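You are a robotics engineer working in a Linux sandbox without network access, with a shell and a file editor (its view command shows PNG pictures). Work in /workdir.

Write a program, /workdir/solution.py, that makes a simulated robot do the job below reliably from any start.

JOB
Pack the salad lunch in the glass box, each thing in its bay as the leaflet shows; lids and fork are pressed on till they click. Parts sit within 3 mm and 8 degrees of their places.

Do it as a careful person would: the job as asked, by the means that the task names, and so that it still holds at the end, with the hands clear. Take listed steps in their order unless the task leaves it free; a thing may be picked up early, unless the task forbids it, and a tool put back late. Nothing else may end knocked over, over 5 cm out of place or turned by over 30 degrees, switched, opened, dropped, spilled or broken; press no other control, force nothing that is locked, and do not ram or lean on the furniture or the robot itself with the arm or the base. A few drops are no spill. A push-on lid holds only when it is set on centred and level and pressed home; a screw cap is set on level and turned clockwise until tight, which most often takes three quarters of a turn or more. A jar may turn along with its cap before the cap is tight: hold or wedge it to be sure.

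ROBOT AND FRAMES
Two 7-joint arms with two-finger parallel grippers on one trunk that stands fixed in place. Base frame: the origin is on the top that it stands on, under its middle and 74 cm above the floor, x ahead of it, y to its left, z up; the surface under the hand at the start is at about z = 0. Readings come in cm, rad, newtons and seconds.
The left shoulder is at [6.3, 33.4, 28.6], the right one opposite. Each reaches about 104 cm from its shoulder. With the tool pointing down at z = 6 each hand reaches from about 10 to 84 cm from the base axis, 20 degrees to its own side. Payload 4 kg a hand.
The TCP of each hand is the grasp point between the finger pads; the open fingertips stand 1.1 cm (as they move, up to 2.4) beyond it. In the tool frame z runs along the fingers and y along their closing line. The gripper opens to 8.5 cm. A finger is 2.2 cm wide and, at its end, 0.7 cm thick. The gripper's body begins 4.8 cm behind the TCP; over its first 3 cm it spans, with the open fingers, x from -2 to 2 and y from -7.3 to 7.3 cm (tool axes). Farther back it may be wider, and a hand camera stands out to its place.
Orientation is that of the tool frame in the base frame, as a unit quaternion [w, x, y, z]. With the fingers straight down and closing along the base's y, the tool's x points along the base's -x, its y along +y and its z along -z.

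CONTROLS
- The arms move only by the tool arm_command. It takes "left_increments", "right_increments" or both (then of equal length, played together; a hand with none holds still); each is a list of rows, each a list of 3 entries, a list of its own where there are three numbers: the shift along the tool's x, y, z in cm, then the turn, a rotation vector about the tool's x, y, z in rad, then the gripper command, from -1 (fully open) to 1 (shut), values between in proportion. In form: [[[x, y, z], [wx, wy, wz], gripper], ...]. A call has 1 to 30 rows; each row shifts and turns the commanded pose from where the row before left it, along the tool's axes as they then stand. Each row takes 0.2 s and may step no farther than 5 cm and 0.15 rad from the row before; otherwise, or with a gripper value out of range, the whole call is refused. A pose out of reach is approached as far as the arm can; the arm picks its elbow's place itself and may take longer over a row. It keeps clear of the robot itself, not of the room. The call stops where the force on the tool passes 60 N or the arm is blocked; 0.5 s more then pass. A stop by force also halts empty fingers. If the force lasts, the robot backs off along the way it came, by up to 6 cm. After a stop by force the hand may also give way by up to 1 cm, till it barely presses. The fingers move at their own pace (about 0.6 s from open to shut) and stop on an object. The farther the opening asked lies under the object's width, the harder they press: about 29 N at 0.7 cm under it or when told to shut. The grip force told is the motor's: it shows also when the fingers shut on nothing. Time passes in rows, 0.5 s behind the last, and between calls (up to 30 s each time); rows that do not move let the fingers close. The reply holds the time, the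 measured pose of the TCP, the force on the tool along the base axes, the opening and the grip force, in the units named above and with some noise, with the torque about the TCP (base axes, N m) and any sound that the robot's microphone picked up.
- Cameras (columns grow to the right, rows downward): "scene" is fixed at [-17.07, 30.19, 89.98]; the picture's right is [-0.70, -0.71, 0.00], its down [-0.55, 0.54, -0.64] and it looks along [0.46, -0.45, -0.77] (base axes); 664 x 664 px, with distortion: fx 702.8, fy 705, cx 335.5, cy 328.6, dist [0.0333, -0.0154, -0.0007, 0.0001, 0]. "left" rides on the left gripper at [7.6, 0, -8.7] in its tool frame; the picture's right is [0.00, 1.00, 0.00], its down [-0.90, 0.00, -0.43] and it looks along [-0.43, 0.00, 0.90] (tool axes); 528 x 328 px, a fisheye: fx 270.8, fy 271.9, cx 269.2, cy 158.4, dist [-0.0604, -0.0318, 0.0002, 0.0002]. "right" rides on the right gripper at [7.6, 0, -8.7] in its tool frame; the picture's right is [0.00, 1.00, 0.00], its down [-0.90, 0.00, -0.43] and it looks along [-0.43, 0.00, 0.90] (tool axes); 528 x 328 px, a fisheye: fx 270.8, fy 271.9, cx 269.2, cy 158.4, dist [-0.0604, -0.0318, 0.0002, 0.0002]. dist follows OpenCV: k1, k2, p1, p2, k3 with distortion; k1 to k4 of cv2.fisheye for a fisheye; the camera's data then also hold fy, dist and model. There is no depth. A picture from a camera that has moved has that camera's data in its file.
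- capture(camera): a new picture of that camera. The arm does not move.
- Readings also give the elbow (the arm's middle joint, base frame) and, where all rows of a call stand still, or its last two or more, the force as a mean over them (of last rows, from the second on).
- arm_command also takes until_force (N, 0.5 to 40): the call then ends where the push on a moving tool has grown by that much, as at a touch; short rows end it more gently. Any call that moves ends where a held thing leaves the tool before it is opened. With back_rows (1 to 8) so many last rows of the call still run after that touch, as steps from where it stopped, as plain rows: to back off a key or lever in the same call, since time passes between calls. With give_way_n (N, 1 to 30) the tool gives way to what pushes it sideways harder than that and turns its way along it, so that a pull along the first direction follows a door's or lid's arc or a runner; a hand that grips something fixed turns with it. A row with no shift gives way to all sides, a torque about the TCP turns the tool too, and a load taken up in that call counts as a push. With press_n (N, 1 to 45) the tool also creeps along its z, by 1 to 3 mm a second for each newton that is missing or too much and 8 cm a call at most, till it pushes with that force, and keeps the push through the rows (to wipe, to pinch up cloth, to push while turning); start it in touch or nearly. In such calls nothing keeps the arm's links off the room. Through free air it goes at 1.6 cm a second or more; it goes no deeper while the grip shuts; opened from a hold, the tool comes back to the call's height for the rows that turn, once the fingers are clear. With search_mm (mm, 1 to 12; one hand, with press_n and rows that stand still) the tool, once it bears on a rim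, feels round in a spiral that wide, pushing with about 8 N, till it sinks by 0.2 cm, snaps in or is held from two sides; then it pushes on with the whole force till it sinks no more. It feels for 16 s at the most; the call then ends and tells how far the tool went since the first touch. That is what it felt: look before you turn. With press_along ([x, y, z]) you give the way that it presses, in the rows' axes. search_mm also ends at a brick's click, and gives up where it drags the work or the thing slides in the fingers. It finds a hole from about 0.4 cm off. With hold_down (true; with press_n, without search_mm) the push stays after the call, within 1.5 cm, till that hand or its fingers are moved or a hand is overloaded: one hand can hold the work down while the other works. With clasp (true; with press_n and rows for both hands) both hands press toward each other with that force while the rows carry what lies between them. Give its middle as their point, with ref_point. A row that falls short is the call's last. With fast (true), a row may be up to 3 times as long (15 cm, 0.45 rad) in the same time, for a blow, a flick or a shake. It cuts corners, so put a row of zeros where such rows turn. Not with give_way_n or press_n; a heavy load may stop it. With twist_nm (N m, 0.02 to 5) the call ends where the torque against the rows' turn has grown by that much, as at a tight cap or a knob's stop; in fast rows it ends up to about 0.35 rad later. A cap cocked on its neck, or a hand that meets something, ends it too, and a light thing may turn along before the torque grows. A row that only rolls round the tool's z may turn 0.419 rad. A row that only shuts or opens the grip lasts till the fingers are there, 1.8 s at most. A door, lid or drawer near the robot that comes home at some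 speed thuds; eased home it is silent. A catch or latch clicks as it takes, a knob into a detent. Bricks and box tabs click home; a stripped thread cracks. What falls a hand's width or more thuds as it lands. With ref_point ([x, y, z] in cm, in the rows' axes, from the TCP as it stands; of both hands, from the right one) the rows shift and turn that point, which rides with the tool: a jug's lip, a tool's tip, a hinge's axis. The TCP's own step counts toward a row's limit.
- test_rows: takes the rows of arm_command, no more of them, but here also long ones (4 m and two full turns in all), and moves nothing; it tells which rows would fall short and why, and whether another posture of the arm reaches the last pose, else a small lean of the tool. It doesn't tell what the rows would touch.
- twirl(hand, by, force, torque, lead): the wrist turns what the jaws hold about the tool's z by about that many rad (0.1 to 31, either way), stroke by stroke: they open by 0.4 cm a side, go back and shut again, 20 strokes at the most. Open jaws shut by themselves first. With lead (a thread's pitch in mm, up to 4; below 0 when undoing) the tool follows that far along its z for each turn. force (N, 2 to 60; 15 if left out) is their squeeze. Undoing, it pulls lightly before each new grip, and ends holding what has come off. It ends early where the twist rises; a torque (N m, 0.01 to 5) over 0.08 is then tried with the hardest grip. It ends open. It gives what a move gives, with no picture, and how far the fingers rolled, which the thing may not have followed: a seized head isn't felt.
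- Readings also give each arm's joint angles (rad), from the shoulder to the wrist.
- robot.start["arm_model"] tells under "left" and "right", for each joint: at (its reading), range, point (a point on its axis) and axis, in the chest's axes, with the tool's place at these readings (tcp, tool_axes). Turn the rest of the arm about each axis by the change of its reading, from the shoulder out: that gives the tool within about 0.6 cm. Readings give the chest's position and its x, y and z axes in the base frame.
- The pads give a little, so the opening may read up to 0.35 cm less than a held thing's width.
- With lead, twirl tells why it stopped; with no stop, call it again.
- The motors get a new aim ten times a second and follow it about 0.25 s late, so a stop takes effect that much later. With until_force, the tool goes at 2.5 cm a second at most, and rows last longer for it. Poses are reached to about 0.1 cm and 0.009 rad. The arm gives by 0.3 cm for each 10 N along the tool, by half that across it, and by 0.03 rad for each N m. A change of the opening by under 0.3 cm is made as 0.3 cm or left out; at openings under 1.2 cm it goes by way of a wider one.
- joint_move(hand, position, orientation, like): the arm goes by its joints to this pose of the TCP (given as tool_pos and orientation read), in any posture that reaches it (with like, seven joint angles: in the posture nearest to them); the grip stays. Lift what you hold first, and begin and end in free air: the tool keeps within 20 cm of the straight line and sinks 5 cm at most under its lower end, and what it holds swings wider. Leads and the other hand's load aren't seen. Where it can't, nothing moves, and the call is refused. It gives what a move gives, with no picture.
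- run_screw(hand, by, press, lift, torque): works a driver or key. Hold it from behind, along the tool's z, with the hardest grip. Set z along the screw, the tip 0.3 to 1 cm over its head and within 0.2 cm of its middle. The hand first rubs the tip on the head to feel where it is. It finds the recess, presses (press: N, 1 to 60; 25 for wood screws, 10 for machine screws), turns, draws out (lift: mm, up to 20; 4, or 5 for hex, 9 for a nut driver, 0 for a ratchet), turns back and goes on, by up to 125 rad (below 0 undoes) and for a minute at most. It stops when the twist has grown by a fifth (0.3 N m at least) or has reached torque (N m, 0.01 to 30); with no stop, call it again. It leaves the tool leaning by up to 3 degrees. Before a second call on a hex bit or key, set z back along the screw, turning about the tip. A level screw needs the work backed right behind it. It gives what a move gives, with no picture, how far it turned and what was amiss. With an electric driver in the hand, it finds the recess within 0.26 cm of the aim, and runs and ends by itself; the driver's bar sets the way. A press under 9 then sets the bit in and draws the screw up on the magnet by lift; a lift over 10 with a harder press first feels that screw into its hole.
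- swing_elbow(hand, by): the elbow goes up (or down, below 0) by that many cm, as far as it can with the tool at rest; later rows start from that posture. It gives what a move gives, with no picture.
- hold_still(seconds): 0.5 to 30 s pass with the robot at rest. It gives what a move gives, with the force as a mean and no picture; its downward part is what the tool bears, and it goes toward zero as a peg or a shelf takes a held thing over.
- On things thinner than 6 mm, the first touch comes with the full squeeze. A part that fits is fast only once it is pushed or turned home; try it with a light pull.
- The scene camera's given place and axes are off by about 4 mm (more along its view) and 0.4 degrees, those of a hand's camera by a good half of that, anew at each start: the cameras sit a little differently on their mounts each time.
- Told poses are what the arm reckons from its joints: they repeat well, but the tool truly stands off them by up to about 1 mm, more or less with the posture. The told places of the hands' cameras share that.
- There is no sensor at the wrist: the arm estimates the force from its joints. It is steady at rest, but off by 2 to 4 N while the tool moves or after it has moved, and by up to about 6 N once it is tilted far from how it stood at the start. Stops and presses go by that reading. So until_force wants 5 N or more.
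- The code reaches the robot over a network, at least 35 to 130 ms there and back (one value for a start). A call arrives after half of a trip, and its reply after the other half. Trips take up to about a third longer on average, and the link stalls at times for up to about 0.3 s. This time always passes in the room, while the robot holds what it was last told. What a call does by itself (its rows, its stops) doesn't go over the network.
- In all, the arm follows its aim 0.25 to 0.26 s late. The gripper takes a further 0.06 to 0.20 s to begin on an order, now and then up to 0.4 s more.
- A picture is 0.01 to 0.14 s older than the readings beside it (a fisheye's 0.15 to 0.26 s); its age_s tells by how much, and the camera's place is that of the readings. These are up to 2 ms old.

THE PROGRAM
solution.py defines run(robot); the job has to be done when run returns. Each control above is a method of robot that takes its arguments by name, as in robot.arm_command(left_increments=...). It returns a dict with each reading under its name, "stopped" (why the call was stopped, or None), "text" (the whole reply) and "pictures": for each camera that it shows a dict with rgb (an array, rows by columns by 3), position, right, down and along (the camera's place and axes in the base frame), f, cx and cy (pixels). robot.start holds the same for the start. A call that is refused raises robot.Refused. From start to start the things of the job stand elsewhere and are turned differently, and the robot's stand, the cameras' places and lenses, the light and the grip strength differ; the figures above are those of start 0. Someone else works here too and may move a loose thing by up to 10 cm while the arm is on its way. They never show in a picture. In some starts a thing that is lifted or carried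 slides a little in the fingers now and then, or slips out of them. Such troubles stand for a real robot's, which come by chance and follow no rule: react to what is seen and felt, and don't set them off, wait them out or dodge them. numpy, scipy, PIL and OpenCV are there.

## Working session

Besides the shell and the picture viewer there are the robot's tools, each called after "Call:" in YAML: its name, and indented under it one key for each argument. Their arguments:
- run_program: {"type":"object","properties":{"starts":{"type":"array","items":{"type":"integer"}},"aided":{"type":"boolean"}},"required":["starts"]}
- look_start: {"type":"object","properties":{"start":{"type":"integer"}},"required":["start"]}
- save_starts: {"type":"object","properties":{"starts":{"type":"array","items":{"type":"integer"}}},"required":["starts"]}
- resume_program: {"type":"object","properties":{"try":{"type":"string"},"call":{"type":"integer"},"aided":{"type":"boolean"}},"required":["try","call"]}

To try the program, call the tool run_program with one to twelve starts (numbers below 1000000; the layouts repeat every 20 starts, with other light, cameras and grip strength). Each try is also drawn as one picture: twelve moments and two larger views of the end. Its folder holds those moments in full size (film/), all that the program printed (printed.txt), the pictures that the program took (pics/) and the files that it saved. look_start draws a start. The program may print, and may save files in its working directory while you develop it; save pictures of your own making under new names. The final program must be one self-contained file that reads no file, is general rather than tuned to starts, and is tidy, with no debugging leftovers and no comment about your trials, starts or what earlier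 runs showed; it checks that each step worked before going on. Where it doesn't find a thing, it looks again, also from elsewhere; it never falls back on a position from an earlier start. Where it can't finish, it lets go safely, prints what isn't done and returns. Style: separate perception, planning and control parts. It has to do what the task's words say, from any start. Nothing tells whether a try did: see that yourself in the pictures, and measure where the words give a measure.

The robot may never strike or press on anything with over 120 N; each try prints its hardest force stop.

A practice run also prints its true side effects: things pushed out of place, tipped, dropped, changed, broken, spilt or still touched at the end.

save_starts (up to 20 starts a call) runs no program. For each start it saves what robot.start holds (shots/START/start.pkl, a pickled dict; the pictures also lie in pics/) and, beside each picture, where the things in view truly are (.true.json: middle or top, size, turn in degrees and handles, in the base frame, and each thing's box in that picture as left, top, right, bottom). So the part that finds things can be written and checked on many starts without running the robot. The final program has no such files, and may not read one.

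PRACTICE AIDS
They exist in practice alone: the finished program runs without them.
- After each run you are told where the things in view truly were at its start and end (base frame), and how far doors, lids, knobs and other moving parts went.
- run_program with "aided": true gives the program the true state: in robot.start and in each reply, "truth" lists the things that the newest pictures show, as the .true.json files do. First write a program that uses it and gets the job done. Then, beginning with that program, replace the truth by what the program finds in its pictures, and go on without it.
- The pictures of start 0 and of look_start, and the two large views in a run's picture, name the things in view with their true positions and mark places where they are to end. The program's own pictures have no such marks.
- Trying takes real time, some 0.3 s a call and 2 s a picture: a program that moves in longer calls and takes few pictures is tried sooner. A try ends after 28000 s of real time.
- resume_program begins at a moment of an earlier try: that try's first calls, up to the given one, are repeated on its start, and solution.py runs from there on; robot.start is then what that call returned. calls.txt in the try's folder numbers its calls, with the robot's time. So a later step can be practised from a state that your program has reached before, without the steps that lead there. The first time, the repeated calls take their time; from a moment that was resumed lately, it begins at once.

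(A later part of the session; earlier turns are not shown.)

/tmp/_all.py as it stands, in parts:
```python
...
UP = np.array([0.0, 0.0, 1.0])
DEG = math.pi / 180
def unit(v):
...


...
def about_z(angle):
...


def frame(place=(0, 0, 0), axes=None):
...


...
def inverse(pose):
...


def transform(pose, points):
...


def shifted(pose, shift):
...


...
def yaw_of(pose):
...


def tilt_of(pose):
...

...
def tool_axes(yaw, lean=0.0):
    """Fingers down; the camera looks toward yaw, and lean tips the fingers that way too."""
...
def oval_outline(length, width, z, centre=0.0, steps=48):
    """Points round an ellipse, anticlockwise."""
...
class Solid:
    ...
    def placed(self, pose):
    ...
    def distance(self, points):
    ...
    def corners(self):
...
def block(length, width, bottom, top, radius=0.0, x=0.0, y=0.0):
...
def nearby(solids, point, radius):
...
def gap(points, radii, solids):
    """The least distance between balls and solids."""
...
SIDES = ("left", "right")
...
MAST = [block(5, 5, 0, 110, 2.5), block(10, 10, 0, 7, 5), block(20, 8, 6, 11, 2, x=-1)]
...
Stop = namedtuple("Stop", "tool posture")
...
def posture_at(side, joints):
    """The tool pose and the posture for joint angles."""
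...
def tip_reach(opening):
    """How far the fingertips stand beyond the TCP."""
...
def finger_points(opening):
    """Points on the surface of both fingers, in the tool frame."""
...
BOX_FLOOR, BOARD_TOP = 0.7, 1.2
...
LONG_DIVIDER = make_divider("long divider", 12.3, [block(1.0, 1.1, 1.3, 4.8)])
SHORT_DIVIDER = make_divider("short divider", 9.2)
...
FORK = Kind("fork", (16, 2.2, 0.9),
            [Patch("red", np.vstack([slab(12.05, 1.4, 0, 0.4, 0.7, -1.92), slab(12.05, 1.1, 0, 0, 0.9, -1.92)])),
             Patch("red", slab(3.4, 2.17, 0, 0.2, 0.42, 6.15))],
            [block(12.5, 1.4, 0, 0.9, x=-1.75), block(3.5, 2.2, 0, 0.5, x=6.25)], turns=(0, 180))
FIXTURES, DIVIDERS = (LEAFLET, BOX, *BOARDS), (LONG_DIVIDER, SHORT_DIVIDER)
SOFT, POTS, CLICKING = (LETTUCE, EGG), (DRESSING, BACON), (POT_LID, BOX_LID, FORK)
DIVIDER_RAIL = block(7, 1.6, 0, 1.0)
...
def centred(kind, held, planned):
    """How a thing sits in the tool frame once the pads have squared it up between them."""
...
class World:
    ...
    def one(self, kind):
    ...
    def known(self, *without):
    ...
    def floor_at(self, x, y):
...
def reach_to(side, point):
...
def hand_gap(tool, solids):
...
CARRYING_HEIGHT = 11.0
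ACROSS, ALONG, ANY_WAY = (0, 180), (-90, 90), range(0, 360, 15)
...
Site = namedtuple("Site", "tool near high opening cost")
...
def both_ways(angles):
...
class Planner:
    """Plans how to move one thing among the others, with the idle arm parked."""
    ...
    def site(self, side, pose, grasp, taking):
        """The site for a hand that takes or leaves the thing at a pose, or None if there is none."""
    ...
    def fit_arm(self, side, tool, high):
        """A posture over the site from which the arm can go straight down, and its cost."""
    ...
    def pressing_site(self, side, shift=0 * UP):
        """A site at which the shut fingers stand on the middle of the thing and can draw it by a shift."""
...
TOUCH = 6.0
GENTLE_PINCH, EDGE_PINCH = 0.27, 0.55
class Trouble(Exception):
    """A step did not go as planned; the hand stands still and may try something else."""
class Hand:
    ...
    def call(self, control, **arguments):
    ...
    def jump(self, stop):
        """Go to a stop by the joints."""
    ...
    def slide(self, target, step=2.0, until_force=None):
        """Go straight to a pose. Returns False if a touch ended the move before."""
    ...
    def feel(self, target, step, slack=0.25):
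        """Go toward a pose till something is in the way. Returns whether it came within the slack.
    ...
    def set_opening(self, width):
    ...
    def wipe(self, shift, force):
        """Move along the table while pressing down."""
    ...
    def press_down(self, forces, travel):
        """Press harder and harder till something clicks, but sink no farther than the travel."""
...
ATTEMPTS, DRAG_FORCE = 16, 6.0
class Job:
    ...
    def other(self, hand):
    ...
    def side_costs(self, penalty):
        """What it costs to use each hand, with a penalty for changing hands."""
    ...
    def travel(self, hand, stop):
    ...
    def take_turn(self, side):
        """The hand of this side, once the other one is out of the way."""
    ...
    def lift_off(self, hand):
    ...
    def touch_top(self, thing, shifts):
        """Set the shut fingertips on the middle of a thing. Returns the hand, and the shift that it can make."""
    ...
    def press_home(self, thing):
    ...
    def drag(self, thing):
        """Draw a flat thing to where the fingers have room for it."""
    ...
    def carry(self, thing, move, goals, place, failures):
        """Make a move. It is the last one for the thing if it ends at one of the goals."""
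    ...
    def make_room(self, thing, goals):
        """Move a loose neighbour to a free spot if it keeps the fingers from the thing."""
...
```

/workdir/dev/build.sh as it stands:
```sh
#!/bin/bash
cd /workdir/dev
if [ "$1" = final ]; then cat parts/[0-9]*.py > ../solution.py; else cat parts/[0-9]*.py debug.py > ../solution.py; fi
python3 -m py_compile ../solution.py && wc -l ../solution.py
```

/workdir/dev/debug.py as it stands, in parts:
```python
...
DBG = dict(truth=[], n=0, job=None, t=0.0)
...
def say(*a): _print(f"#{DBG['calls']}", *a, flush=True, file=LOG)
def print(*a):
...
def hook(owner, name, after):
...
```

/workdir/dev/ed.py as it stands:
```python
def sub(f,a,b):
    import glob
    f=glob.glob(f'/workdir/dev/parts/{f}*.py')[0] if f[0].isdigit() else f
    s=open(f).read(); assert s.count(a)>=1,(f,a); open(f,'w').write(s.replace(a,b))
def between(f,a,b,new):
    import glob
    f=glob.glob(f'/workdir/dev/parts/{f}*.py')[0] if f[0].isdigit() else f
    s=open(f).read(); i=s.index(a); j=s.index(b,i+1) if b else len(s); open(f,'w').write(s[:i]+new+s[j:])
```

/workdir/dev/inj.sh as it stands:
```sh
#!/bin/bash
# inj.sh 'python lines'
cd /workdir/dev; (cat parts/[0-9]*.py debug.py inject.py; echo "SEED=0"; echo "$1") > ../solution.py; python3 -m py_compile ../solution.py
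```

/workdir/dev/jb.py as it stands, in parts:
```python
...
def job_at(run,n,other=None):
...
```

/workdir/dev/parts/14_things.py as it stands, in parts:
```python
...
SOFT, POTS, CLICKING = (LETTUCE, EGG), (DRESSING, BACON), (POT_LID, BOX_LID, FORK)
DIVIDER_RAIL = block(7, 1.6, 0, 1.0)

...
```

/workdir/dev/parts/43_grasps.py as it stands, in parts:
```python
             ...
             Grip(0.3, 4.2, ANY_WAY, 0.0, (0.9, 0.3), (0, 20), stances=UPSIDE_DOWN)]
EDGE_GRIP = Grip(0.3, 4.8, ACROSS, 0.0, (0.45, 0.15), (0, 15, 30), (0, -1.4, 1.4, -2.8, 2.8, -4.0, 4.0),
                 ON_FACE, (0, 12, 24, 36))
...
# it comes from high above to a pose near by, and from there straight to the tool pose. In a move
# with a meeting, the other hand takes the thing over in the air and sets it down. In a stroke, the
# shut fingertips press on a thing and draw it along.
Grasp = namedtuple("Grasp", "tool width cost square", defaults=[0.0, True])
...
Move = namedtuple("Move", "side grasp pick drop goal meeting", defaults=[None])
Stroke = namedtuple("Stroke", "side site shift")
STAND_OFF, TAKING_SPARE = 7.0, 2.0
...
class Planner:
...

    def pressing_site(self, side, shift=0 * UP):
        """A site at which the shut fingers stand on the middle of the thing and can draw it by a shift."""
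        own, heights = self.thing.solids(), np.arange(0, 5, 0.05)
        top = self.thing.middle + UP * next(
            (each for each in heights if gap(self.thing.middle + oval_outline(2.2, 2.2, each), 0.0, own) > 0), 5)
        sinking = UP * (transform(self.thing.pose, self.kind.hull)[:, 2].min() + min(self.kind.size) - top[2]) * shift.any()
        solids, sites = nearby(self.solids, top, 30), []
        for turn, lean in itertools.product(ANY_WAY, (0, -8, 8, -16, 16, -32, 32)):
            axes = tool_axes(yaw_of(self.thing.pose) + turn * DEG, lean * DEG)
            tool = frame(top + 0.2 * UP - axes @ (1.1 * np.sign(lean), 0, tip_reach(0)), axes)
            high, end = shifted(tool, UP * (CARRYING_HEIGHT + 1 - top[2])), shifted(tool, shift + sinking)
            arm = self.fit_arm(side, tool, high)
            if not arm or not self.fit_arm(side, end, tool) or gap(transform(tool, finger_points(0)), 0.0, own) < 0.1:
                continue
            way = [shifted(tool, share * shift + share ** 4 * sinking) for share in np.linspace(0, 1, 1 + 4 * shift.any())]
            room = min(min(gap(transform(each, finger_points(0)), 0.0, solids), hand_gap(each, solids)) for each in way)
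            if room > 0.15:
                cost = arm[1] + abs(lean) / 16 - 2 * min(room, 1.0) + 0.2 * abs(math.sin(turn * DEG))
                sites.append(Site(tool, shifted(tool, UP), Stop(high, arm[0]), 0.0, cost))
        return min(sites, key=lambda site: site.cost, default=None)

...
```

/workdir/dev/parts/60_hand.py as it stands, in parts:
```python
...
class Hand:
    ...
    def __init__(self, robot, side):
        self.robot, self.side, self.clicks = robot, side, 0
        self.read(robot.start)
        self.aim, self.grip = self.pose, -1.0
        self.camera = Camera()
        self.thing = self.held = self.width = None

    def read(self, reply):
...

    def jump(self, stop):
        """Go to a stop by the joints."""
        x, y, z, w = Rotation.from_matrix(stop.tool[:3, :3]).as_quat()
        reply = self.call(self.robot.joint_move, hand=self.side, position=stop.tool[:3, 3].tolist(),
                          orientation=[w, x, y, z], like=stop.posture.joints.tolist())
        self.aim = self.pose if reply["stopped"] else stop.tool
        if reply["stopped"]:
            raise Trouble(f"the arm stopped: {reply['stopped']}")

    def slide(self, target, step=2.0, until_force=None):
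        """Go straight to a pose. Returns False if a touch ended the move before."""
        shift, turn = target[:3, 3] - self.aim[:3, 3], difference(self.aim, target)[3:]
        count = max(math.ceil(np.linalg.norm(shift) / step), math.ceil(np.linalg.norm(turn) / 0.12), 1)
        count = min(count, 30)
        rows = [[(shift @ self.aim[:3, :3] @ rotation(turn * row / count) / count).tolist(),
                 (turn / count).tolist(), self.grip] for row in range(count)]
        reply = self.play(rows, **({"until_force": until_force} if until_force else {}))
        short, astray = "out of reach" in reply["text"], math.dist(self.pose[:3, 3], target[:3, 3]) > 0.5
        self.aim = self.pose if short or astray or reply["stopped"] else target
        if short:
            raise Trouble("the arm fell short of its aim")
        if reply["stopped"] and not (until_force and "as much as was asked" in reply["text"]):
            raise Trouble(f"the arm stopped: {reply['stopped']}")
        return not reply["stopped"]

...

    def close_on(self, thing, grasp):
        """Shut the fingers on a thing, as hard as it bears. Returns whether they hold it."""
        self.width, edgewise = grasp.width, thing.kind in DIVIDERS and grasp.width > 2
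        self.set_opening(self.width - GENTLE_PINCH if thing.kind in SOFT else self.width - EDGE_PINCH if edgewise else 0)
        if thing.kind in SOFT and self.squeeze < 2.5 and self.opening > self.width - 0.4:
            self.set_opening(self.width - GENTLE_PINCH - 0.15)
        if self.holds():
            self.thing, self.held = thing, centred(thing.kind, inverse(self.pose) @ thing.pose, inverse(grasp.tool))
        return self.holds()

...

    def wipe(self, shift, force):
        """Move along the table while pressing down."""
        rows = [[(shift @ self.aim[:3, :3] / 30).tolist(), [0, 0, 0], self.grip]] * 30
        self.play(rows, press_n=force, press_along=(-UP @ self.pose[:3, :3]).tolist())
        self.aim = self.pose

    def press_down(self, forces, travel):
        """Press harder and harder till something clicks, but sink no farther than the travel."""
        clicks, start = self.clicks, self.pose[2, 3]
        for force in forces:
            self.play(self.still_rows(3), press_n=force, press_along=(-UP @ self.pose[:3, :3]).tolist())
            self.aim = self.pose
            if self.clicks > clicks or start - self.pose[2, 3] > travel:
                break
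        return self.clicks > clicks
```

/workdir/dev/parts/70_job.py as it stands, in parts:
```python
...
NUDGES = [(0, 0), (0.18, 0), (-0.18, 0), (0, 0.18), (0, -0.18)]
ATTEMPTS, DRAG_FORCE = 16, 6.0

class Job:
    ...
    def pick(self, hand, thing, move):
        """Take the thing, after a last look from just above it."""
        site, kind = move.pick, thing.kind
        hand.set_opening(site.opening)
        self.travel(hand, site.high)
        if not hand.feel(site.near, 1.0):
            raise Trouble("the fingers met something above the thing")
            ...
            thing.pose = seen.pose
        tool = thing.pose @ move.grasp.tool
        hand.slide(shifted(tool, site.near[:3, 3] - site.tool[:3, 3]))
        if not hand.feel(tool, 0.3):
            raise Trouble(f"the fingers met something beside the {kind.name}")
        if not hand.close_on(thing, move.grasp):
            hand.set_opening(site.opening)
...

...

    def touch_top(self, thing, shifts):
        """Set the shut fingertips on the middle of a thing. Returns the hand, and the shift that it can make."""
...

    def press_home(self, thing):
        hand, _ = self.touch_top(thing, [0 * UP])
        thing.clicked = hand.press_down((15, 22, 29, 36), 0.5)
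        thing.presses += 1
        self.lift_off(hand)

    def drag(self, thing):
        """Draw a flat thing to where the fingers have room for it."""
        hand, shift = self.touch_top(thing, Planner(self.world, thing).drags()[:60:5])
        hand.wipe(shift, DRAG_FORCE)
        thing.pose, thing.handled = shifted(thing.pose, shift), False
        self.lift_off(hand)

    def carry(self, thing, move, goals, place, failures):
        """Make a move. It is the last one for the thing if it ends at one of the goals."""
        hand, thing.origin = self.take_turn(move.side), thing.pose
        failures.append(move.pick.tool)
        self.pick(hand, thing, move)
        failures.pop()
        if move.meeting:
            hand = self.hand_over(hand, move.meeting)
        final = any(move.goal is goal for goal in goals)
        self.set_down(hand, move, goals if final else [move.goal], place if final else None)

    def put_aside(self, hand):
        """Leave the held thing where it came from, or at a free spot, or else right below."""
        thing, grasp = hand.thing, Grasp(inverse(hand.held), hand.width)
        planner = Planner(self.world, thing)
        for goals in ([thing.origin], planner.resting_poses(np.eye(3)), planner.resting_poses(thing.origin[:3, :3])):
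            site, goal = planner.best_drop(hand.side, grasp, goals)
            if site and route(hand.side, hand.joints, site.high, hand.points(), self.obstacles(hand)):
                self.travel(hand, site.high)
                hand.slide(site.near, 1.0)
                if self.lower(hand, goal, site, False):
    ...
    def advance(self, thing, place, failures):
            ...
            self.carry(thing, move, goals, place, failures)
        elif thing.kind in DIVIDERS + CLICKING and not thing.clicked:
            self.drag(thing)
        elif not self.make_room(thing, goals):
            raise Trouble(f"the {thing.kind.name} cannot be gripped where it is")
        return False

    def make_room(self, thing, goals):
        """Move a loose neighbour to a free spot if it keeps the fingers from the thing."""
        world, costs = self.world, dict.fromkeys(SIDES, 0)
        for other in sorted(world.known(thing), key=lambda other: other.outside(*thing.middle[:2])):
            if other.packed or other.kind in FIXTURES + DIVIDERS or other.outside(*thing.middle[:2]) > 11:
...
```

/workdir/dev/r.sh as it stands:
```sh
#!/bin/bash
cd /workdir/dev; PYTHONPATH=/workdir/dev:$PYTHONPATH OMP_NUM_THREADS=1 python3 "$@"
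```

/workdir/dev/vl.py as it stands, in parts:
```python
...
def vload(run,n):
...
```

```bash
cd /workdir/dev; cp -r parts /tmp/parts_1000; cat > /tmp/e.py <<'E'
from ed import *
between('43','    def pressing_site(',None,'''    def pressing_site(self, side):
        """A site at which the shut fingers stand on the middle of the thing."""
        own, heights = self.thing.solids(), np.arange(0, 5, 0.05)
        top = self.thing.middle + UP * next(
            (each for each in heights if gap(self.thing.middle + oval_outline(2.2, 2.2, each), 0.0, own) > 0), 5)
        solids, sites = nearby(self.solids, top, 24), []
        for turn, lean in itertools.product(ANY_WAY, both_ways((0, 8, 16, 32))):
            axes = tool_axes(yaw_of(self.thing.pose) + turn * DEG, lean)
            tool = frame(top + 0.2 * UP - axes @ (1.1 * np.sign(lean), 0, tip_reach(0)), axes)
            high, fingers = shifted(tool, UP * (CARRYING_HEIGHT + 1 - top[2])), transform(tool, finger_points(0))
            arm, room = self.fit_arm(side, tool, high), min(gap(fingers, 0.0, solids), hand_gap(tool, solids))
            if arm and room > 0.15 and gap(fingers, 0.0, own) > 0.1:
                cost = arm[1] + abs(lean) / (16 * DEG) - 2 * min(room, 1.0) + 0.2 * abs(math.sin(turn * DEG))
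                sites.append(Site(tool, shifted(tool, UP), Stop(high, arm[0]), 0.0, cost))
        return min(sites, key=lambda site: site.cost, default=None)

    def clear_shifts(self):
        """For each way along the table, the free shift that brings the thing to the most room."""
        ticks = [np.linspace(-half, half, int(3 * half) + 1) for half in np.maximum(self.kind.size / 2 - 0.4, 0)]
        body = transform(self.thing.pose, np.array(list(itertools.product(*ticks))) + self.kind.middle)
        body, middle = body[::len(body) // 300 + 1], self.thing.middle
        bottom, boards = body[:, 2].min(), [board.solids()[0] for board in self.world.boards()]
        solids = [each for each in nearby(self.solids + boards, middle, 24) if each.corners()[:, 2].max() > bottom + 0.3]
        flat, found = body * (1, 1, 0) + UP * (bottom + 0.3), []
        for turn in range(0, 360, 10):
            shifts = np.arange(0, 12, 0.25)[:, None] * about_z(yaw_of(self.thing.pose) + turn * DEG)[:, 0]
            gaps, rooms = (np.min([solid.distance(points + shifts[:, None]) for solid in solids + MAST], 0)
                           for points in (body, flat))
            free = np.cumsum((gaps[:, gaps[0] > 0.1] < 0.05).any(1)) == 0
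            merits = []
            for shift, room in list(zip(shifts[free], np.minimum(rooms[free], 3.0)))[6::2]:
                floors = {self.world.floor_at(*(point + shift)[:2]) for point in flat[::len(flat) // 8 + 1]}
                reach = min(reach_to(side, middle + shift) for side in SIDES)
                cost = 0.04 * np.linalg.norm(shift) + 0.1 * max(26 - reach, reach - 42, 0) + 0.7 * len(floors)
                merits.append((room.mean() + 0.5 * room.min() - cost, shift))
            found += sorted(merits, key=lambda each: -each[0])[:1]
        return [shift for _, shift in sorted(found, key=lambda each: -each[0])]

    def pushing_site(self, side, shift):
        """A site just behind the thing from which the shut fingers can push it by a shift."""
        way, own, middle = unit(shift), self.thing.solids(), self.thing.middle
        solids, sites = nearby(self.solids, middle, 30), []
        backs, bottom = np.arange(11, 0, -0.2)[:, None] * way, transform(self.thing.pose, self.kind.hull)[:, 2].min()
        for turn, lean in itertools.product(range(0, 360, 90), both_ways((0, 16, 32))):
            axes = tool_axes(math.atan2(way[1], way[0]) + turn * DEG, lean)
            fingers = finger_points(0) @ axes.T
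            tips = fingers[fingers[:, 2] < fingers[:, 2].min() + 0.05].mean(0)
            for height, aside in itertools.product((0.1, 0.7, BOARD_TOP + 0.1, 1.9, 2.6), (0, -1.2, 1.2)):
                place = middle * (1, 1, 0) + height * UP + aside * np.cross(UP, way) - tips
                gaps = np.min([solid.distance(fingers[::2] + place - backs[:, None]).min(1) for solid in own], 0)
                if height < bottom - 0.4 or gaps.min() > 0.02:
                    continue
                tool = frame(place - backs[max(np.argmax(gaps < 0.35) - 1, 0)], axes)
                high, end = shifted(tool, UP * (CARRYING_HEIGHT + 1 - height)), shifted(tool, shift + 0.5 * way)
                path = [shifted(tool, UP * rise) for rise in (1, 2, 4)]
                path += [shifted(tool, share * (shift + 0.5 * way)) for share in np.linspace(0, 1, 7)]
                swept = np.vstack([fingers + each[:3, 3] for each in path])
                room = gap(swept, 0.0, solids)
                if room < 0.1 or gap(swept, 0.0, self.floors) < 0.05 or gap(swept[:3 * len(fingers)], 0.0, own) < 0.2:
                    continue
                arm = self.fit_arm(side, end, tool) and self.fit_arm(side, tool, high)
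                if arm and min(hand_gap(each, solids + self.floors) for each in path) > 0.3:
                    failed = any(math.dist(tool[:3, 3], other[:3, 3]) < 1 for other in self.failures)
                    cost = arm[1] + abs(lean) + height + 0.5 * abs(aside) - min(room, 0.7)
                    sites += [] if failed else [Site(tool, shifted(tool, UP), Stop(high, arm[0]), 0.0, cost)]
        return min(sites, key=lambda site: site.cost, default=None)

    def best_push(self):
        """The best of the clear shifts that a hand can give the thing, or None."""
        for shift in self.clear_shifts():
            for side in sorted(SIDES, key=lambda side: abs(reach_to(side, self.thing.middle) - 36)):
                if site := self.pushing_site(side, shift):
                    return Push(side, site, shift)
        return None
''')
sub('43','''In a stroke, the
# shut fingertips press on a thing and draw it along.''','''In a push, the
# shut fingers shift a thing along the table.''')
sub('43','Stroke = namedtuple("Stroke", "side site shift")','Push = namedtuple("Push", "side site shift")')
sub('43','(0.45, 0.15), (0, 15, 30)','(0.45, 0.15, 0.0), (0, 15, 30)')
sub('14','block(7, 1.6, 0, 1.0)','block(5.6, 1.6, 0, 1.0)')
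between('60','    def wipe(','    def press_down(','')
sub('60','''        self.thing = self.held = self.width = None
''','''        self.thing = self.held = self.width = self.least_squeeze = None
''')
between('60','    def jump(','    def slide(','''    def jump(self, stop, halvings=3):
        """Go to a stop by the joints; in smaller parts if the robot finds no way in one."""
        x, y, z, w = Rotation.from_matrix(stop.tool[:3, :3]).as_quat()
        try:
            reply = self.call(self.robot.joint_move, hand=self.side, position=stop.tool[:3, 3].tolist(),
                              orientation=[w, x, y, z], like=stop.posture.joints.tolist())
        except Trouble:
            if not halvings:
                raise
            self.jump(Stop(*posture_at(self.side, (self.joints + stop.posture.joints) / 2)), halvings - 1)
            self.jump(stop, halvings - 1)
            return
        self.aim = self.pose if reply["stopped"] else stop.tool
        if reply["stopped"]:
            raise Trouble(f"the arm stopped: {reply['stopped']}")

''')
between('60','    def close_on(','    def press_down(','''    def skim(self):
        """Feel for the surface just under the fingertips, and stay a hair above it."""
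        if not self.feel(shifted(self.aim, -0.7 * UP), 0.1, 0.0) or True:
            self.slide(shifted(self.aim, 0.12 * UP))

    def close_on(self, thing, grasp):
        """Shut the fingers on a thing, as hard as it bears. Returns whether they hold it."""
        soft, edgewise = thing.kind in SOFT, thing.kind in DIVIDERS and grasp.width > 2
        self.width, self.least_squeeze = grasp.width, 1.0 if soft else 5.0
        self.set_opening(self.width - GENTLE_PINCH if soft else self.width - EDGE_PINCH if edgewise else 0)
        if soft and self.squeeze < 2.5 and self.opening > self.width - 0.4:
            self.set_opening(self.width - GENTLE_PINCH - 0.15)
        if self.holds():
            self.thing, self.held = thing, centred(thing.kind, inverse(self.pose) @ thing.pose, inverse(grasp.tool))
        return self.holds()

    def holds(self):
        return self.squeeze > self.least_squeeze and abs(self.opening - self.width) < min(0.5, 0.6 * self.width)

''')
sub('60','''        if not self.feel(shifted(self.aim, -0.7 * UP), 0.1, 0.0) or True:
            self.slide(shifted(self.aim, 0.12 * UP))
''','''        self.slide(shifted(self.aim, -0.7 * UP), 0.1, TOUCH)
        self.slide(shifted(self.aim, 0.12 * UP))
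''')
sub('70','''        if not hand.feel(tool, 0.3):
            raise Trouble(f"the fingers met something beside the {kind.name}")
''','''        if not hand.feel(tool, 0.3, 0.45 if flat else 0.25):
            raise Trouble(f"the fingers met something beside the {kind.name}")
        if flat:
            hand.slide(shifted(tool, 0.25 * UP))
            hand.set_opening(move.grasp.width + 0.4)
            hand.skim()
''')
sub('70','''        tool = thing.pose @ move.grasp.tool
''','''        tool = thing.pose @ move.grasp.tool
        flat = kind in DIVIDERS and gap(transform(tool, finger_points(move.grasp.width)), 0.0, self.world.floors()) < 0.4
''')
between('70','    def touch_top(','    def carry(','''    def press_home(self, thing):
        """Press on the middle of a thing with the shut fingertips till it clicks."""
        planner, costs = Planner(self.world, thing), self.side_costs(0.3)
        sites = {side: site for side in SIDES if (site := planner.pressing_site(side))}
        if not sites:
            raise Trouble(f"the fingers cannot get at the {thing.kind.name}")
        hand = self.take_turn(min(sites, key=lambda side: sites[side].cost + costs[side]))
        self.point_at(hand, sites[hand.side], -0.7, 1.2)
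        thing.clicked = hand.press_down((15, 22, 29, 36), 0.5)
        thing.presses += 1
        self.lift_off(hand)

    def push(self, thing, push):
        """Shift a thing to where the fingers have room for it."""
        hand, tool = self.take_turn(push.side), push.site.tool
        self.point_at(hand, push.site, 0.25, 0.2)
        if gap(transform(tool, finger_points(0)), 0.0, self.world.floors()) < 0.2:
            hand.skim()
        start, way = hand.aim, unit(push.shift)
        hand.slide(shifted(start, push.shift + 0.5 * way), 0.4, TOUCH)
        gone = (hand.pose - start)[:3, 3] @ way
        thing.pose, thing.handled = shifted(thing.pose, way * max(gone - 0.5, 0)), False
        hand.slide(shifted(hand.aim, 0.2 * UP - way * min(gone, 0.4)))
        self.lift_off(hand)

    def point_at(self, hand, site, height, slack):
        """Bring the shut fingertips down to a height over a site, or to a touch within the slack."""
        hand.set_opening(0)
        self.travel(hand, site.high)
        if not (hand.feel(site.near, 1.0) and hand.feel(shifted(site.tool, UP * height), 0.1, slack)):
            raise Trouble("the fingertips met something on their way down")

''')
sub('70','''        elif thing.kind in DIVIDERS + CLICKING and not thing.clicked:
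            self.drag(thing)
        elif not self.make_room(thing, goals):
            raise Trouble(f"the {thing.kind.name} cannot be gripped where it is")
        return False
''','''        elif not self.make_room(thing, goals):
            push = None if thing.clicked else Planner(self.world, thing, failures).best_push()
            if push is None:
                raise Trouble(f"the {thing.kind.name} cannot be gripped where it is")
            failures.append(push.site.tool)
            self.push(thing, push)
        return False
''')
sub('70','ATTEMPTS, DRAG_FORCE = 16, 6.0','ATTEMPTS = 16')
E
python3 - < /tmp/e.py
sed -i '/^hook(Hand, .wipe/d' debug.py
cat >> debug.py <<'E'
hook(Planner, 'best_push', lambda r, p: say('PUSH', r and (r.side, r.shift, r.site.tool[:3, 3], r.site.tool[:3, 2]), f"{DBG['dt']:.1f}s"))
E
cat > t22.py <<'E'
from jb import *
for run,n,kind in (('022_start2',25,LONG_DIVIDER),('022_start9',25,LONG_DIVIDER),('022_start15',53,SHORT_DIVIDER),('021_start9',30,LONG_DIVIDER),('021_start2',38,LONG_DIVIDER),('024_start2',50,SHORT_DIVIDER),('023_start16',122,FORK)):
    J,v=job_at(run,n); W=J.world; W.rails=[DIVIDER_RAIL.placed(t.pose) for t in vload(run,17).W.known() if t.kind in DIVIDERS]
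    th=[t for t in W.known() if t.kind is kind and not t.packed]
    if not th: print(run,'none'); continue
    th=max(th,key=lambda t:tilt_of(t.pose)); P=Planner(W,th); t0=time.time(); D=P.clear_shifts(); t1=time.time()
    s=P.best_push()
    print(run,th.middle,round(tilt_of(th.pose)/DEG),round(yaw_of(th.pose)/DEG),len(D),D[:1],s and (s.side,s.shift,s.site.tool[:3,3],s.site.tool[:3,2],round(s.site.cost,1)),f'{t1-t0:.1f} {time.time()-t1:.1f}')
E
./build.sh; ./r.sh t22.py
```

```text
2240 ../solution.py
022_start2 [33.18  40.757  2.367] 64 2 6 [array([11.49 ,  0.473,  0.   ])] ('left', array([11.49 ,  0.473,  0.   ]), array([26.196, 40.469,  5.231]), array([-0.275, -0.011, -0.961]), 2.4) 0.3 0.9
022_start9 [30.625  1.105  1.136] 64 8 6 [array([-11.495,   0.332,   0.   ])] ('left', array([-11.495,   0.332,   0.   ]), array([38.656,  2.074,  2.522]), array([-0., -0., -1.]), 0.5) 0.4 1.2
022_start15 [32.238 36.166  2.022] 74 -3 19 [array([ 6.435, -2.756,  0.   ])] ('left', array([ 6.435, -2.756,  0.   ]), array([27.044, 38.771,  5.237]), array([-0.209, -0.487, -0.848]), 2.5) 0.2 0.8
021_start9 none
021_start2 none
024_start2 [33.129 36.041  2.063] 72 178 36 [array([-1.595, -2.541,  0.   ])] ('left', array([-1.595, -2.541,  0.   ]), array([35.468, 39.768,  5.022]), array([-0., -0., -1.]), np.float64(2.4)) 0.3 1.0
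023_start16 [18.779 38.826  1.651] 0 -96 36 [array([3.401, 0.827, 0.   ])] ('left', array([3.401, 0.827, 0.   ]), array([17.176, 38.436,  3.937]), array([-0.515, -0.125, -0.848]), 1.2) 0.2 0.6
```

```bash
cd /workdir/dev; ./inj.sh 'DROP=lambda k: 1; del LEAFLET_STEPS[3:]'
```

```text
(no output)
```

Call:
run_program:
  starts: [3,7,2,15,4,11]
  aided: true

```text
start 3: the program ran to its end; ended at 982 s after 404 calls; force stops 0; side effects: none; picture: runs/027_start3/film.png
truly, at the start (base frame, cm): glass lunch box middle [28.4, 4.7, 3.2], turned -162.0 degrees; long divider middle [30.6, 46.3, 3.6], turned -8.0 degrees; short divider middle [29.9, 41.0, 3.6], turned -8.0 degrees; short divider middle [29.2, 35.8, 3.6], turned -8.0 degrees; lettuce chunk middle [37.0, 26.7, 3.1], turned -44.0 degrees; boiled egg half middle [22.8, 23.4, 2.3], turned -3.0 degrees; dressing pot middle [18.1, -11.0, 2.9], turned -90.0 degrees; bacon pot middle [20.0, -26.6, 2.9], turned -1.0 degrees; pot lid middle [8.1, -23.4, 0.6], turned -155.0 degrees; pot lid middle [18.1, -34.6, 1.8], turned -90.0 degrees; lunch box lid middle [31.7, -23.0, 2.6], turned -90.0 degrees; travel fork middle [19.5, 42.0, 1.7], turned -95.0 degrees; lunch leaflet middle [54.4, 4.9, 13.3], turned -90.0 degrees; prep board middle [26.9, -23.0, 0.6], turned -90.0 degrees; prep board middle [27.3, 36.1, 1.1], turned -98.0 degrees
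truly, at the end (base frame, cm): glass lunch box middle [28.4, 4.7, 3.2], turned -162.0 degrees; long divider middle [28.4, 4.8, 3.1], turned -72.0 degrees; short divider middle [23.9, 3.3, 3.1], turned -162.0 degrees; short divider middle [33.0, 6.2, 3.1], turned -162.0 degrees; lettuce chunk middle [37.0, 26.7, 3.1], turned -44.0 degrees; boiled egg half middle [22.8, 23.4, 2.3], turned -3.0 degrees; dressing pot middle [18.1, -11.0, 2.9], turned -90.0 degrees; bacon pot middle [20.0, -26.6, 2.9], turned -1.0 degrees; pot lid middle [8.1, -23.4, 0.6], turned -155.0 degrees; pot lid middle [18.1, -34.6, 1.8], turned -90.0 degrees; lunch box lid middle [31.7, -23.0, 2.6], turned -90.0 degrees; travel fork middle [19.5, 42.0, 1.7], turned -95.0 degrees; prep board middle [27.3, 36.1, 1.1], turned -98.0 degrees
The lunch is packed.

start 7: the program ran to its end; ended at 1652 s after 692 calls; force stops 0; side effects: none; picture: runs/027_start7/film.png
truly, at the start (base frame, cm): glass lunch box middle [29.1, -9.4, 3.2], turned 9.0 degrees; long divider middle [33.9, 28.5, 3.6], turned 0.0 degrees; short divider middle [33.9, 23.2, 3.6], turned 0.0 degrees; short divider middle [33.9, 17.9, 3.6], turned 0.0 degrees; lettuce chunk middle [37.5, 6.2, 3.1], turned -108.0 degrees; boiled egg half middle [26.0, 2.7, 1.8], turned 125.0 degrees; dressing pot middle [41.8, -26.3, 2.9], turned -178.0 degrees; bacon pot middle [25.8, -32.8, 2.9], turned 69.0 degrees; pot lid middle [16.6, -40.1, 0.6], turned -47.0 degrees; pot lid middle [23.1, -49.6, 1.8], turned -90.0 degrees; lunch box lid middle [39.2, -48.1, 2.6], turned 151.0 degrees; travel fork middle [23.1, 32.6, 1.7], turned 74.0 degrees; lunch leaflet middle [58.5, -5.4, 13.3], turned -86.0 degrees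; prep board middle [31.9, -38.0, 0.6], turned -90.0 degrees
truly, at the end (base frame, cm): glass lunch box middle [29.1, -9.4, 3.2], turned 9.0 degrees; long divider middle [29.1, -9.4, 3.1], turned 100.0 degrees; short divider middle [24.3, -10.2, 3.1], turned -171.0 degrees; short divider middle [33.8, -8.6, 3.1], turned -171.0 degrees; lettuce chunk middle [14.0, 14.0, 1.9], turned -1.0 degrees; boiled egg half middle [26.0, 3.0, 1.7], turned 128.0 degrees; dressing pot middle [41.8, -26.3, 2.9], turned -178.0 degrees; bacon pot middle [25.8, -32.8, 2.9], turned 69.0 degrees; pot lid middle [16.6, -40.1, 0.6], turned -47.0 degrees; pot lid middle [23.1, -49.6, 1.8], turned -90.0 degrees; lunch box lid middle [39.2, -48.1, 2.6], turned 151.0 degrees; prep board middle [31.9, -38.0, 0.6], turned -90.0 degrees
The lunch is packed.

start 2: the program ran to its end; ended at 1491 s after 601 calls; force stops 0; side effects: none; picture: runs/027_start2/film.png
truly, at the start (base frame, cm): glass lunch box middle [28.9, 10.5, 3.2], turned -90.0 degrees; long divider middle [33.9, 49.1, 3.6], turned 2.0 degrees; short divider middle [34.1, 43.8, 3.6], turned 2.0 degrees; short divider middle [34.4, 38.5, 3.6], turned 2.0 degrees; lettuce chunk middle [39.4, 27.3, 3.1], turned 83.0 degrees; boiled egg half middle [29.1, 25.9, 2.3], turned -133.0 degrees; dressing pot middle [37.0, -3.7, 2.9], turned 81.0 degrees; bacon pot middle [26.9, -9.2, 2.9], turned -116.0 degrees; pot lid middle [8.4, -16.3, 0.6], turned 154.0 degrees; pot lid middle [28.9, -18.9, 1.8], turned -164.0 degrees; lunch box lid middle [42.9, -26.1, 2.4], turned 92.0 degrees; travel fork middle [23.8, 43.0, 1.7], turned -86.0 degrees; prep board middle [32.4, 38.5, 1.1], turned -88.0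 degrees; lunch leaflet middle [59.0, 13.9, 13.3], turned -93.0 degrees; prep board middle [32.9, -18.0, 0.6], turned -93.0 degrees
truly, at the end (base frame, cm): glass lunch box middle [28.9, 10.5, 3.2], turned -90.0 degrees; long divider middle [29.0, 10.5, 3.1], turned 180.0 degrees; short divider middle [28.9, 5.6, 3.1], turned -90.0 degrees; short divider middle [29.0, 15.4, 3.1], turned -90.0 degrees; lettuce chunk middle [39.5, 27.4, 3.1], turned 83.0 degrees; boiled egg half middle [29.1, 26.0, 2.3], turned -133.0 degrees; dressing pot middle [37.1, -3.7, 2.9], turned 81.0 degrees; bacon pot middle [26.9, -9.2, 2.9], turned -116.0 degrees; pot lid middle [8.4, -16.3, 0.6], turned 154.0 degrees; pot lid middle [28.9, -18.9, 1.8], turned -164.0 degrees; lunch box lid middle [42.9, -26.2, 2.4], turned 92.0 degrees; travel fork middle [23.7, 43.1, 1.7], turned -85.0 degrees; prep board middle [32.4, 38.7, 1.1], turned -87.0 degrees
The lunch is packed.

start 15: the program ran to its end; ended at 1257 s after 572 calls; force stops 0; side effects: none; picture: runs/027_start15/film.png
truly, at the start (base frame, cm): glass lunch box middle [29.0, 11.1, 3.2], turned -98.0 degrees; long divider middle [34.4, 49.4, 3.6], turned -3.0 degrees; short divider middle [34.1, 44.1, 3.6], turned -3.0 degrees; short divider middle [33.8, 38.8, 3.6], turned -3.0 degrees; lettuce chunk middle [30.3, 28.6, 3.1], turned -114.0 degrees; boiled egg half middle [22.8, 31.7, 2.3], turned -105.0 degrees; dressing pot middle [23.1, -6.0, 2.9], turned -90.0 degrees; bacon pot middle [23.1, -13.5, 2.9], turned -90.0 degrees; pot lid middle [15.3, -21.8, 0.6], turned -124.0 degrees; pot lid middle [25.0, -29.7, 1.8], turned -135.0 degrees; lunch box lid middle [36.7, -18.0,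 2.6], turned -90.0 degrees; travel fork middle [23.7, 44.3, 1.7], turned -91.0 degrees; prep board middle [31.9, -18.0, 0.6], turned -90.0 degrees; lunch leaflet middle [57.7, 17.6, 13.3], turned -85.0 degrees; prep board middle [31.8, 39.0, 1.1], turned -93.0 degrees
truly, at the end (base frame, cm): glass lunch box middle [28.9, 11.1, 3.2], turned -98.0 degrees; long divider middle [28.9, 11.0, 3.1], turned 172.0 degrees; short divider middle [28.3, 6.2, 3.1], turned 82.0 degrees; short divider middle [29.6, 15.8, 3.1], turned 82.0 degrees; lettuce chunk middle [30.3, 28.5, 3.1], turned -112.0 degrees; boiled egg half middle [22.8, 31.8, 2.3], turned -104.0 degrees; dressing pot middle [23.1, -6.0, 2.9], turned -90.0 degrees; bacon pot middle [23.1, -13.5, 2.9], turned -90.0 degrees; pot lid middle [15.3, -21.8, 0.6], turned -124.0 degrees; pot lid middle [25.0, -29.7, 1.8], turned -135.0 degrees; lunch box lid middle [36.7, -18.0, 2.6], turned -90.0 degrees; travel fork middle [23.7, 44.3, 1.7], turned -91.0 degrees; prep board middle [31.8, 39.1, 1.1], turned -93.0 degrees
The lunch is packed.

start 4: the program ran to its end; ended at 1916 s after 746 calls; force stops 0; side effects: none; picture: runs/027_start4/film.png
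truly, at the start (base frame, cm): glass lunch box middle [23.2, 6.8, 3.2], turned -166.0 degrees; long divider middle [33.5, 44.1, 3.6], turned 9.0 degrees; short divider middle [34.3, 38.9, 3.6], turned 9.0 degrees; short divider middle [35.2, 33.7, 3.6], turned 9.0 degrees; lettuce chunk middle [43.7, 19.0, 2.6], turned -140.0 degrees; boiled egg half middle [38.8, 27.4, 2.3], turned 24.0 degrees; dressing pot middle [37.8, -4.0, 2.1], turned 25.0 degrees; bacon pot middle [25.2, -6.0, 2.3], turned -163.0 degrees; pot lid middle [8.6, -21.4, 0.6], turned -29.0 degrees; pot lid middle [23.1, -34.6, 1.8], turned -90.0 degrees; lunch box lid middle [38.7, -29.6, 2.6], turned 77.0 degrees; travel fork middle [24.1, 36.8, 1.7], turned -78.0 degrees; prep board middle [31.9, -23.0, 0.6], turned -90.0 degrees; lunch leaflet middle [59.6, 7.0, 13.3], turned -87.0 degrees; prep board middle [33.2, 33.5, 1.1], turned -81.0 degrees
truly, at the end (base frame, cm): glass lunch box middle [23.2, 6.8, 3.2], turned -166.0 degrees; long divider middle [23.2, 6.8, 3.1], turned 104.0 degrees; short divider middle [18.5, 5.5, 3.1], turned 15.0 degrees; short divider middle [27.9, 8.0, 3.1], turned 14.0 degrees; lettuce chunk middle [43.2, 18.5, 2.6], turned -136.0 degrees; boiled egg half middle [38.4, 26.9, 2.3], turned 22.0 degrees; dressing pot middle [37.8, -4.0, 2.1], turned 25.0 degrees; bacon pot middle [25.2, -6.0, 2.3], turned -163.0 degrees; pot lid middle [8.6, -21.4, 0.6], turned -29.0 degrees; pot lid middle [23.1, -34.6, 1.8], turned -90.0 degrees; lunch box lid middle [38.7, -29.6, 2.6], turned 77.0 degrees; travel fork middle [24.0, 37.6, 1.7], turned -81.0 degrees; prep board middle [32.9, 33.8, 1.1], turned -83.0 degrees
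The lunch is packed.

start 11: the program ran to its end; ended at 2128 s after 811 calls; force stops 0; side effects: none; picture: runs/027_start11/film.png
truly, at the start (base frame, cm): glass lunch box middle [32.8, 11.0, 3.2], turned 13.0 degrees; long divider middle [33.9, 48.5, 3.6], turned 0.0 degrees; short divider middle [33.9, 43.2, 3.6], turned 0.0 degrees; short divider middle [33.9, 37.9, 3.6], turned 0.0 degrees; lettuce chunk middle [45.1, 31.7, 2.7], turned 164.0 degrees; boiled egg half middle [29.9, 32.2, 2.3], turned 163.0 degrees; dressing pot middle [23.1, -6.0, 2.9], turned -90.0 degrees; bacon pot middle [33.1, 0.4, 2.1], turned -27.0 degrees; pot lid middle [15.4, -20.5, 0.6], turned 102.0 degrees; pot lid middle [23.1, -29.6, 1.8], turned -90.0 degrees; lunch box lid middle [43.5, -23.1, 2.6], turned -158.0 degrees; travel fork middle [22.8, 47.5, 1.7], turned -78.0 degrees; lunch leaflet middle [60.0, 11.6, 13.3], turned -89.0 degrees; prep board middle [31.9, 38.0, 1.1], turned -90.0 degrees; prep board middle [31.9, -18.0, 0.6], turned -90.0 degrees
truly, at the end (base frame, cm): glass lunch box middle [32.8, 11.0, 3.2], turned 13.0 degrees; long divider middle [32.8, 11.1, 3.1], turned -77.0 degrees; short divider middle [36.1, 36.1, 2.1], turned 5.0 degrees; short divider middle [37.6, 12.2, 3.1], turned 13.0 degrees; lettuce chunk middle [45.3, 31.8, 2.6], turned 165.0 degrees; boiled egg half middle [29.7, 31.9, 2.3], turned 163.0 degrees; dressing pot middle [23.1, -6.0, 2.9], turned -90.0 degrees; bacon pot middle [33.1, 0.4, 2.1], turned -27.0 degrees; pot lid middle [15.4, -20.5, 0.6], turned 102.0 degrees; pot lid middle [23.1, -29.6, 1.8], turned -90.0 degrees; lunch box lid middle [43.5, -23.1, 2.6], turned -158.0 degrees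; travel fork middle [22.8, 47.5, 1.7], turned -78.0 degrees; prep board middle [31.9, 38.0, 1.1], turned -90.0 degrees
Giving up, since the fingers missed the short divider. Not packed: short divider.
```

```bash
cd /workdir/runs; for s in 3 7 2 15 4 11; do echo "== $s: $(grep -c '>>' 027_start$s/log.txt) troubles"; grep -hE ">>" 027_start$s/log.txt | sed 's/^#[0-9]* >> Trying again, since //' | cut -c1-70 | sort | uniq -c | sort -rn | head -6; done; grep -E "PUSH|grip|plan|>>|INJ" 027_start11/log.txt | cut -c1-170 | tail -52
```

```text
== 3: 4 troubles
      3 it slipped out.
      1 #402 >> The lunch is packed.
== 7: 13 troubles
      5 the arm stopped: stopped in row 3 (left hand): the held thing left the
      3 it slipped out.
      2 the fingers missed the short divider.
      1 the long divider is not where it was.
      1 the arm stopped: stopped in row 5 (right hand): the held thing left th
      1 #690 >> The lunch is packed.
== 2: 11 troubles
      6 the fingers missed the long divider.
      3 it slipped out.
      1 the arm stopped: stopped (left hand): the held thing left the tool; th
      1 #599 >> The lunch is packed.
== 15: 5 troubles
      3 it slipped out.
      1 the short divider does not go into its place.
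      1 #570 >> The lunch is packed.
== 4: 8 troubles
      4 the fingers missed the short divider.
      3 it slipped out.
      1 #744 >> The lunch is packed.
== 11: 18 troubles
     12 the fingers missed the short divider.
      3 it slipped out.
      2 the fingers missed the long divider.
      1 #810 >> Giving up, since the fingers missed the short divider. Not pac
#529 plan short divider left HANDOVER w4.8 final cost 2.4+0.1+0.0 lean 11/0 open 6.8/1.5 4.7s
#541   grip False 4.23 0.1 last look 102 (0.65, 93) err [-0.01 -0.02  0.15] y0 t80/98
#542 >> Trying again, since the fingers missed the short divider.
#556 plan short divider left HANDOVER w4.8 final cost 2.4+0.1+0.0 lean 12/0 open 6.8/1.5 4.5s
#568   grip False 4.23 0.1 last look 107 (0.66, 100) err [ 0.04 -0.04  0.15] y0 t78/100
#569 >> Trying again, since the fingers missed the short divider.
#583 plan short divider left HANDOVER w4.8 final cost 2.4+0.1+0.0 lean 12/0 open 6.8/1.5 4.5s
#595   grip False 4.23 0.0 last look 112 (0.68, 100) err [ 0.02 -0.04  0.14] y1 t78/100
#596 >> Trying again, since the fingers missed the short divider.
#610 plan short divider left HANDOVER w4.8 final cost 2.4+0.1+0.0 lean 13/0 open 6.8/1.5 4.5s
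#622   grip False 4.23 0.9 last look 117 (0.65, 92) err [0.01 0.03 0.09] y0 t77/102
#623 >> Trying again, since the fingers missed the short divider.
#637 plan short divider left HANDOVER w4.8 final cost 2.4+0.0+0.0 lean 15/0 open 6.8/1.5 4.5s
#649   grip False 4.23 0.1 last look 122 (0.64, 92) err [-0.02 -0.04  0.09] y0 t75/103
#650 >> Trying again, since the fingers missed the short divider.
#664 plan short divider left HANDOVER w4.8 final cost 1.3+0.8+0.0 lean 17/10 open 6.8/1.5 4.4s
#676   grip False 4.23 0.4 last look 127 (0.76, 83) err [ 0.05 -0.04  0.06] y0 t73/105
#677 >> Trying again, since the fingers missed the short divider.
#691 plan short divider left HANDOVER w4.8 final cost 2.4+0.0+0.0 lean 15/0 open 6.8/1.5 4.3s
#703   grip False 4.23 0.1 last look 132 (0.6, 94) err [ 0.03 -0.    0.03] y-0 t75/106
#704 >> Trying again, since the fingers missed the short divider.
#718 plan short divider None 4.5s
#718 plan short divider None 4.6s
#718 plan short divider None 4.6s
#718 plan short divider None 4.5s
#718 plan short divider None 4.4s
#718 PUSH ('left', array([ 1.11, -2.24,  0.  ]), array([34.22, 39.94,  5.02]), array([-0.,  0., -1.])) 1.0s
#739 plan short divider None 4.1s
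#739 plan short divider None 4.0s
#739 plan short divider None 4.0s
#739 plan short divider None 4.0s
#739 plan short divider None 3.9s
#739 PUSH ('left', array([ 1.07, -2.26,  0.  ]), array([34.82, 38.8 ,  5.24]), array([-0.23,  0.48, -0.85])) 0.9s
#760 plan short divider None 4.0s
#760 plan short divider None 3.8s
#760 plan short divider None 3.9s
#760 plan short divider None 3.9s
#760 plan short divider None 3.8s
#760 PUSH ('left', array([ 1.07, -2.26,  0.  ]), array([33.08, 39.67,  5.02]), array([-0.,  0., -1.])) 0.9s
#781 plan short divider None 3.6s
#781 plan short divider None 3.6s
#781 plan short divider None 3.7s
#781 plan short divider None 3.7s
#781 plan short divider None 3.6s
#781 PUSH ('left', array([ 1.07, -2.26,  0.  ]), array([33.54, 38.63,  5.24]), array([-0.23,  0.48, -0.85])) 0.8s
#802 plan short divider None 3.7s
#802 plan short divider None 3.5s
#802 plan short divider None 3.6s
#802 plan short divider None 3.7s
#802 plan short divider None 3.6s
#802 PUSH ('left', array([ 1.16, -1.63,  0.  ]), array([32.02, 39.73,  5.02]), array([ 0., -0., -1.])) 2.1s
#810 >> Giving up, since the fingers missed the short divider. Not packed: short divider.
```

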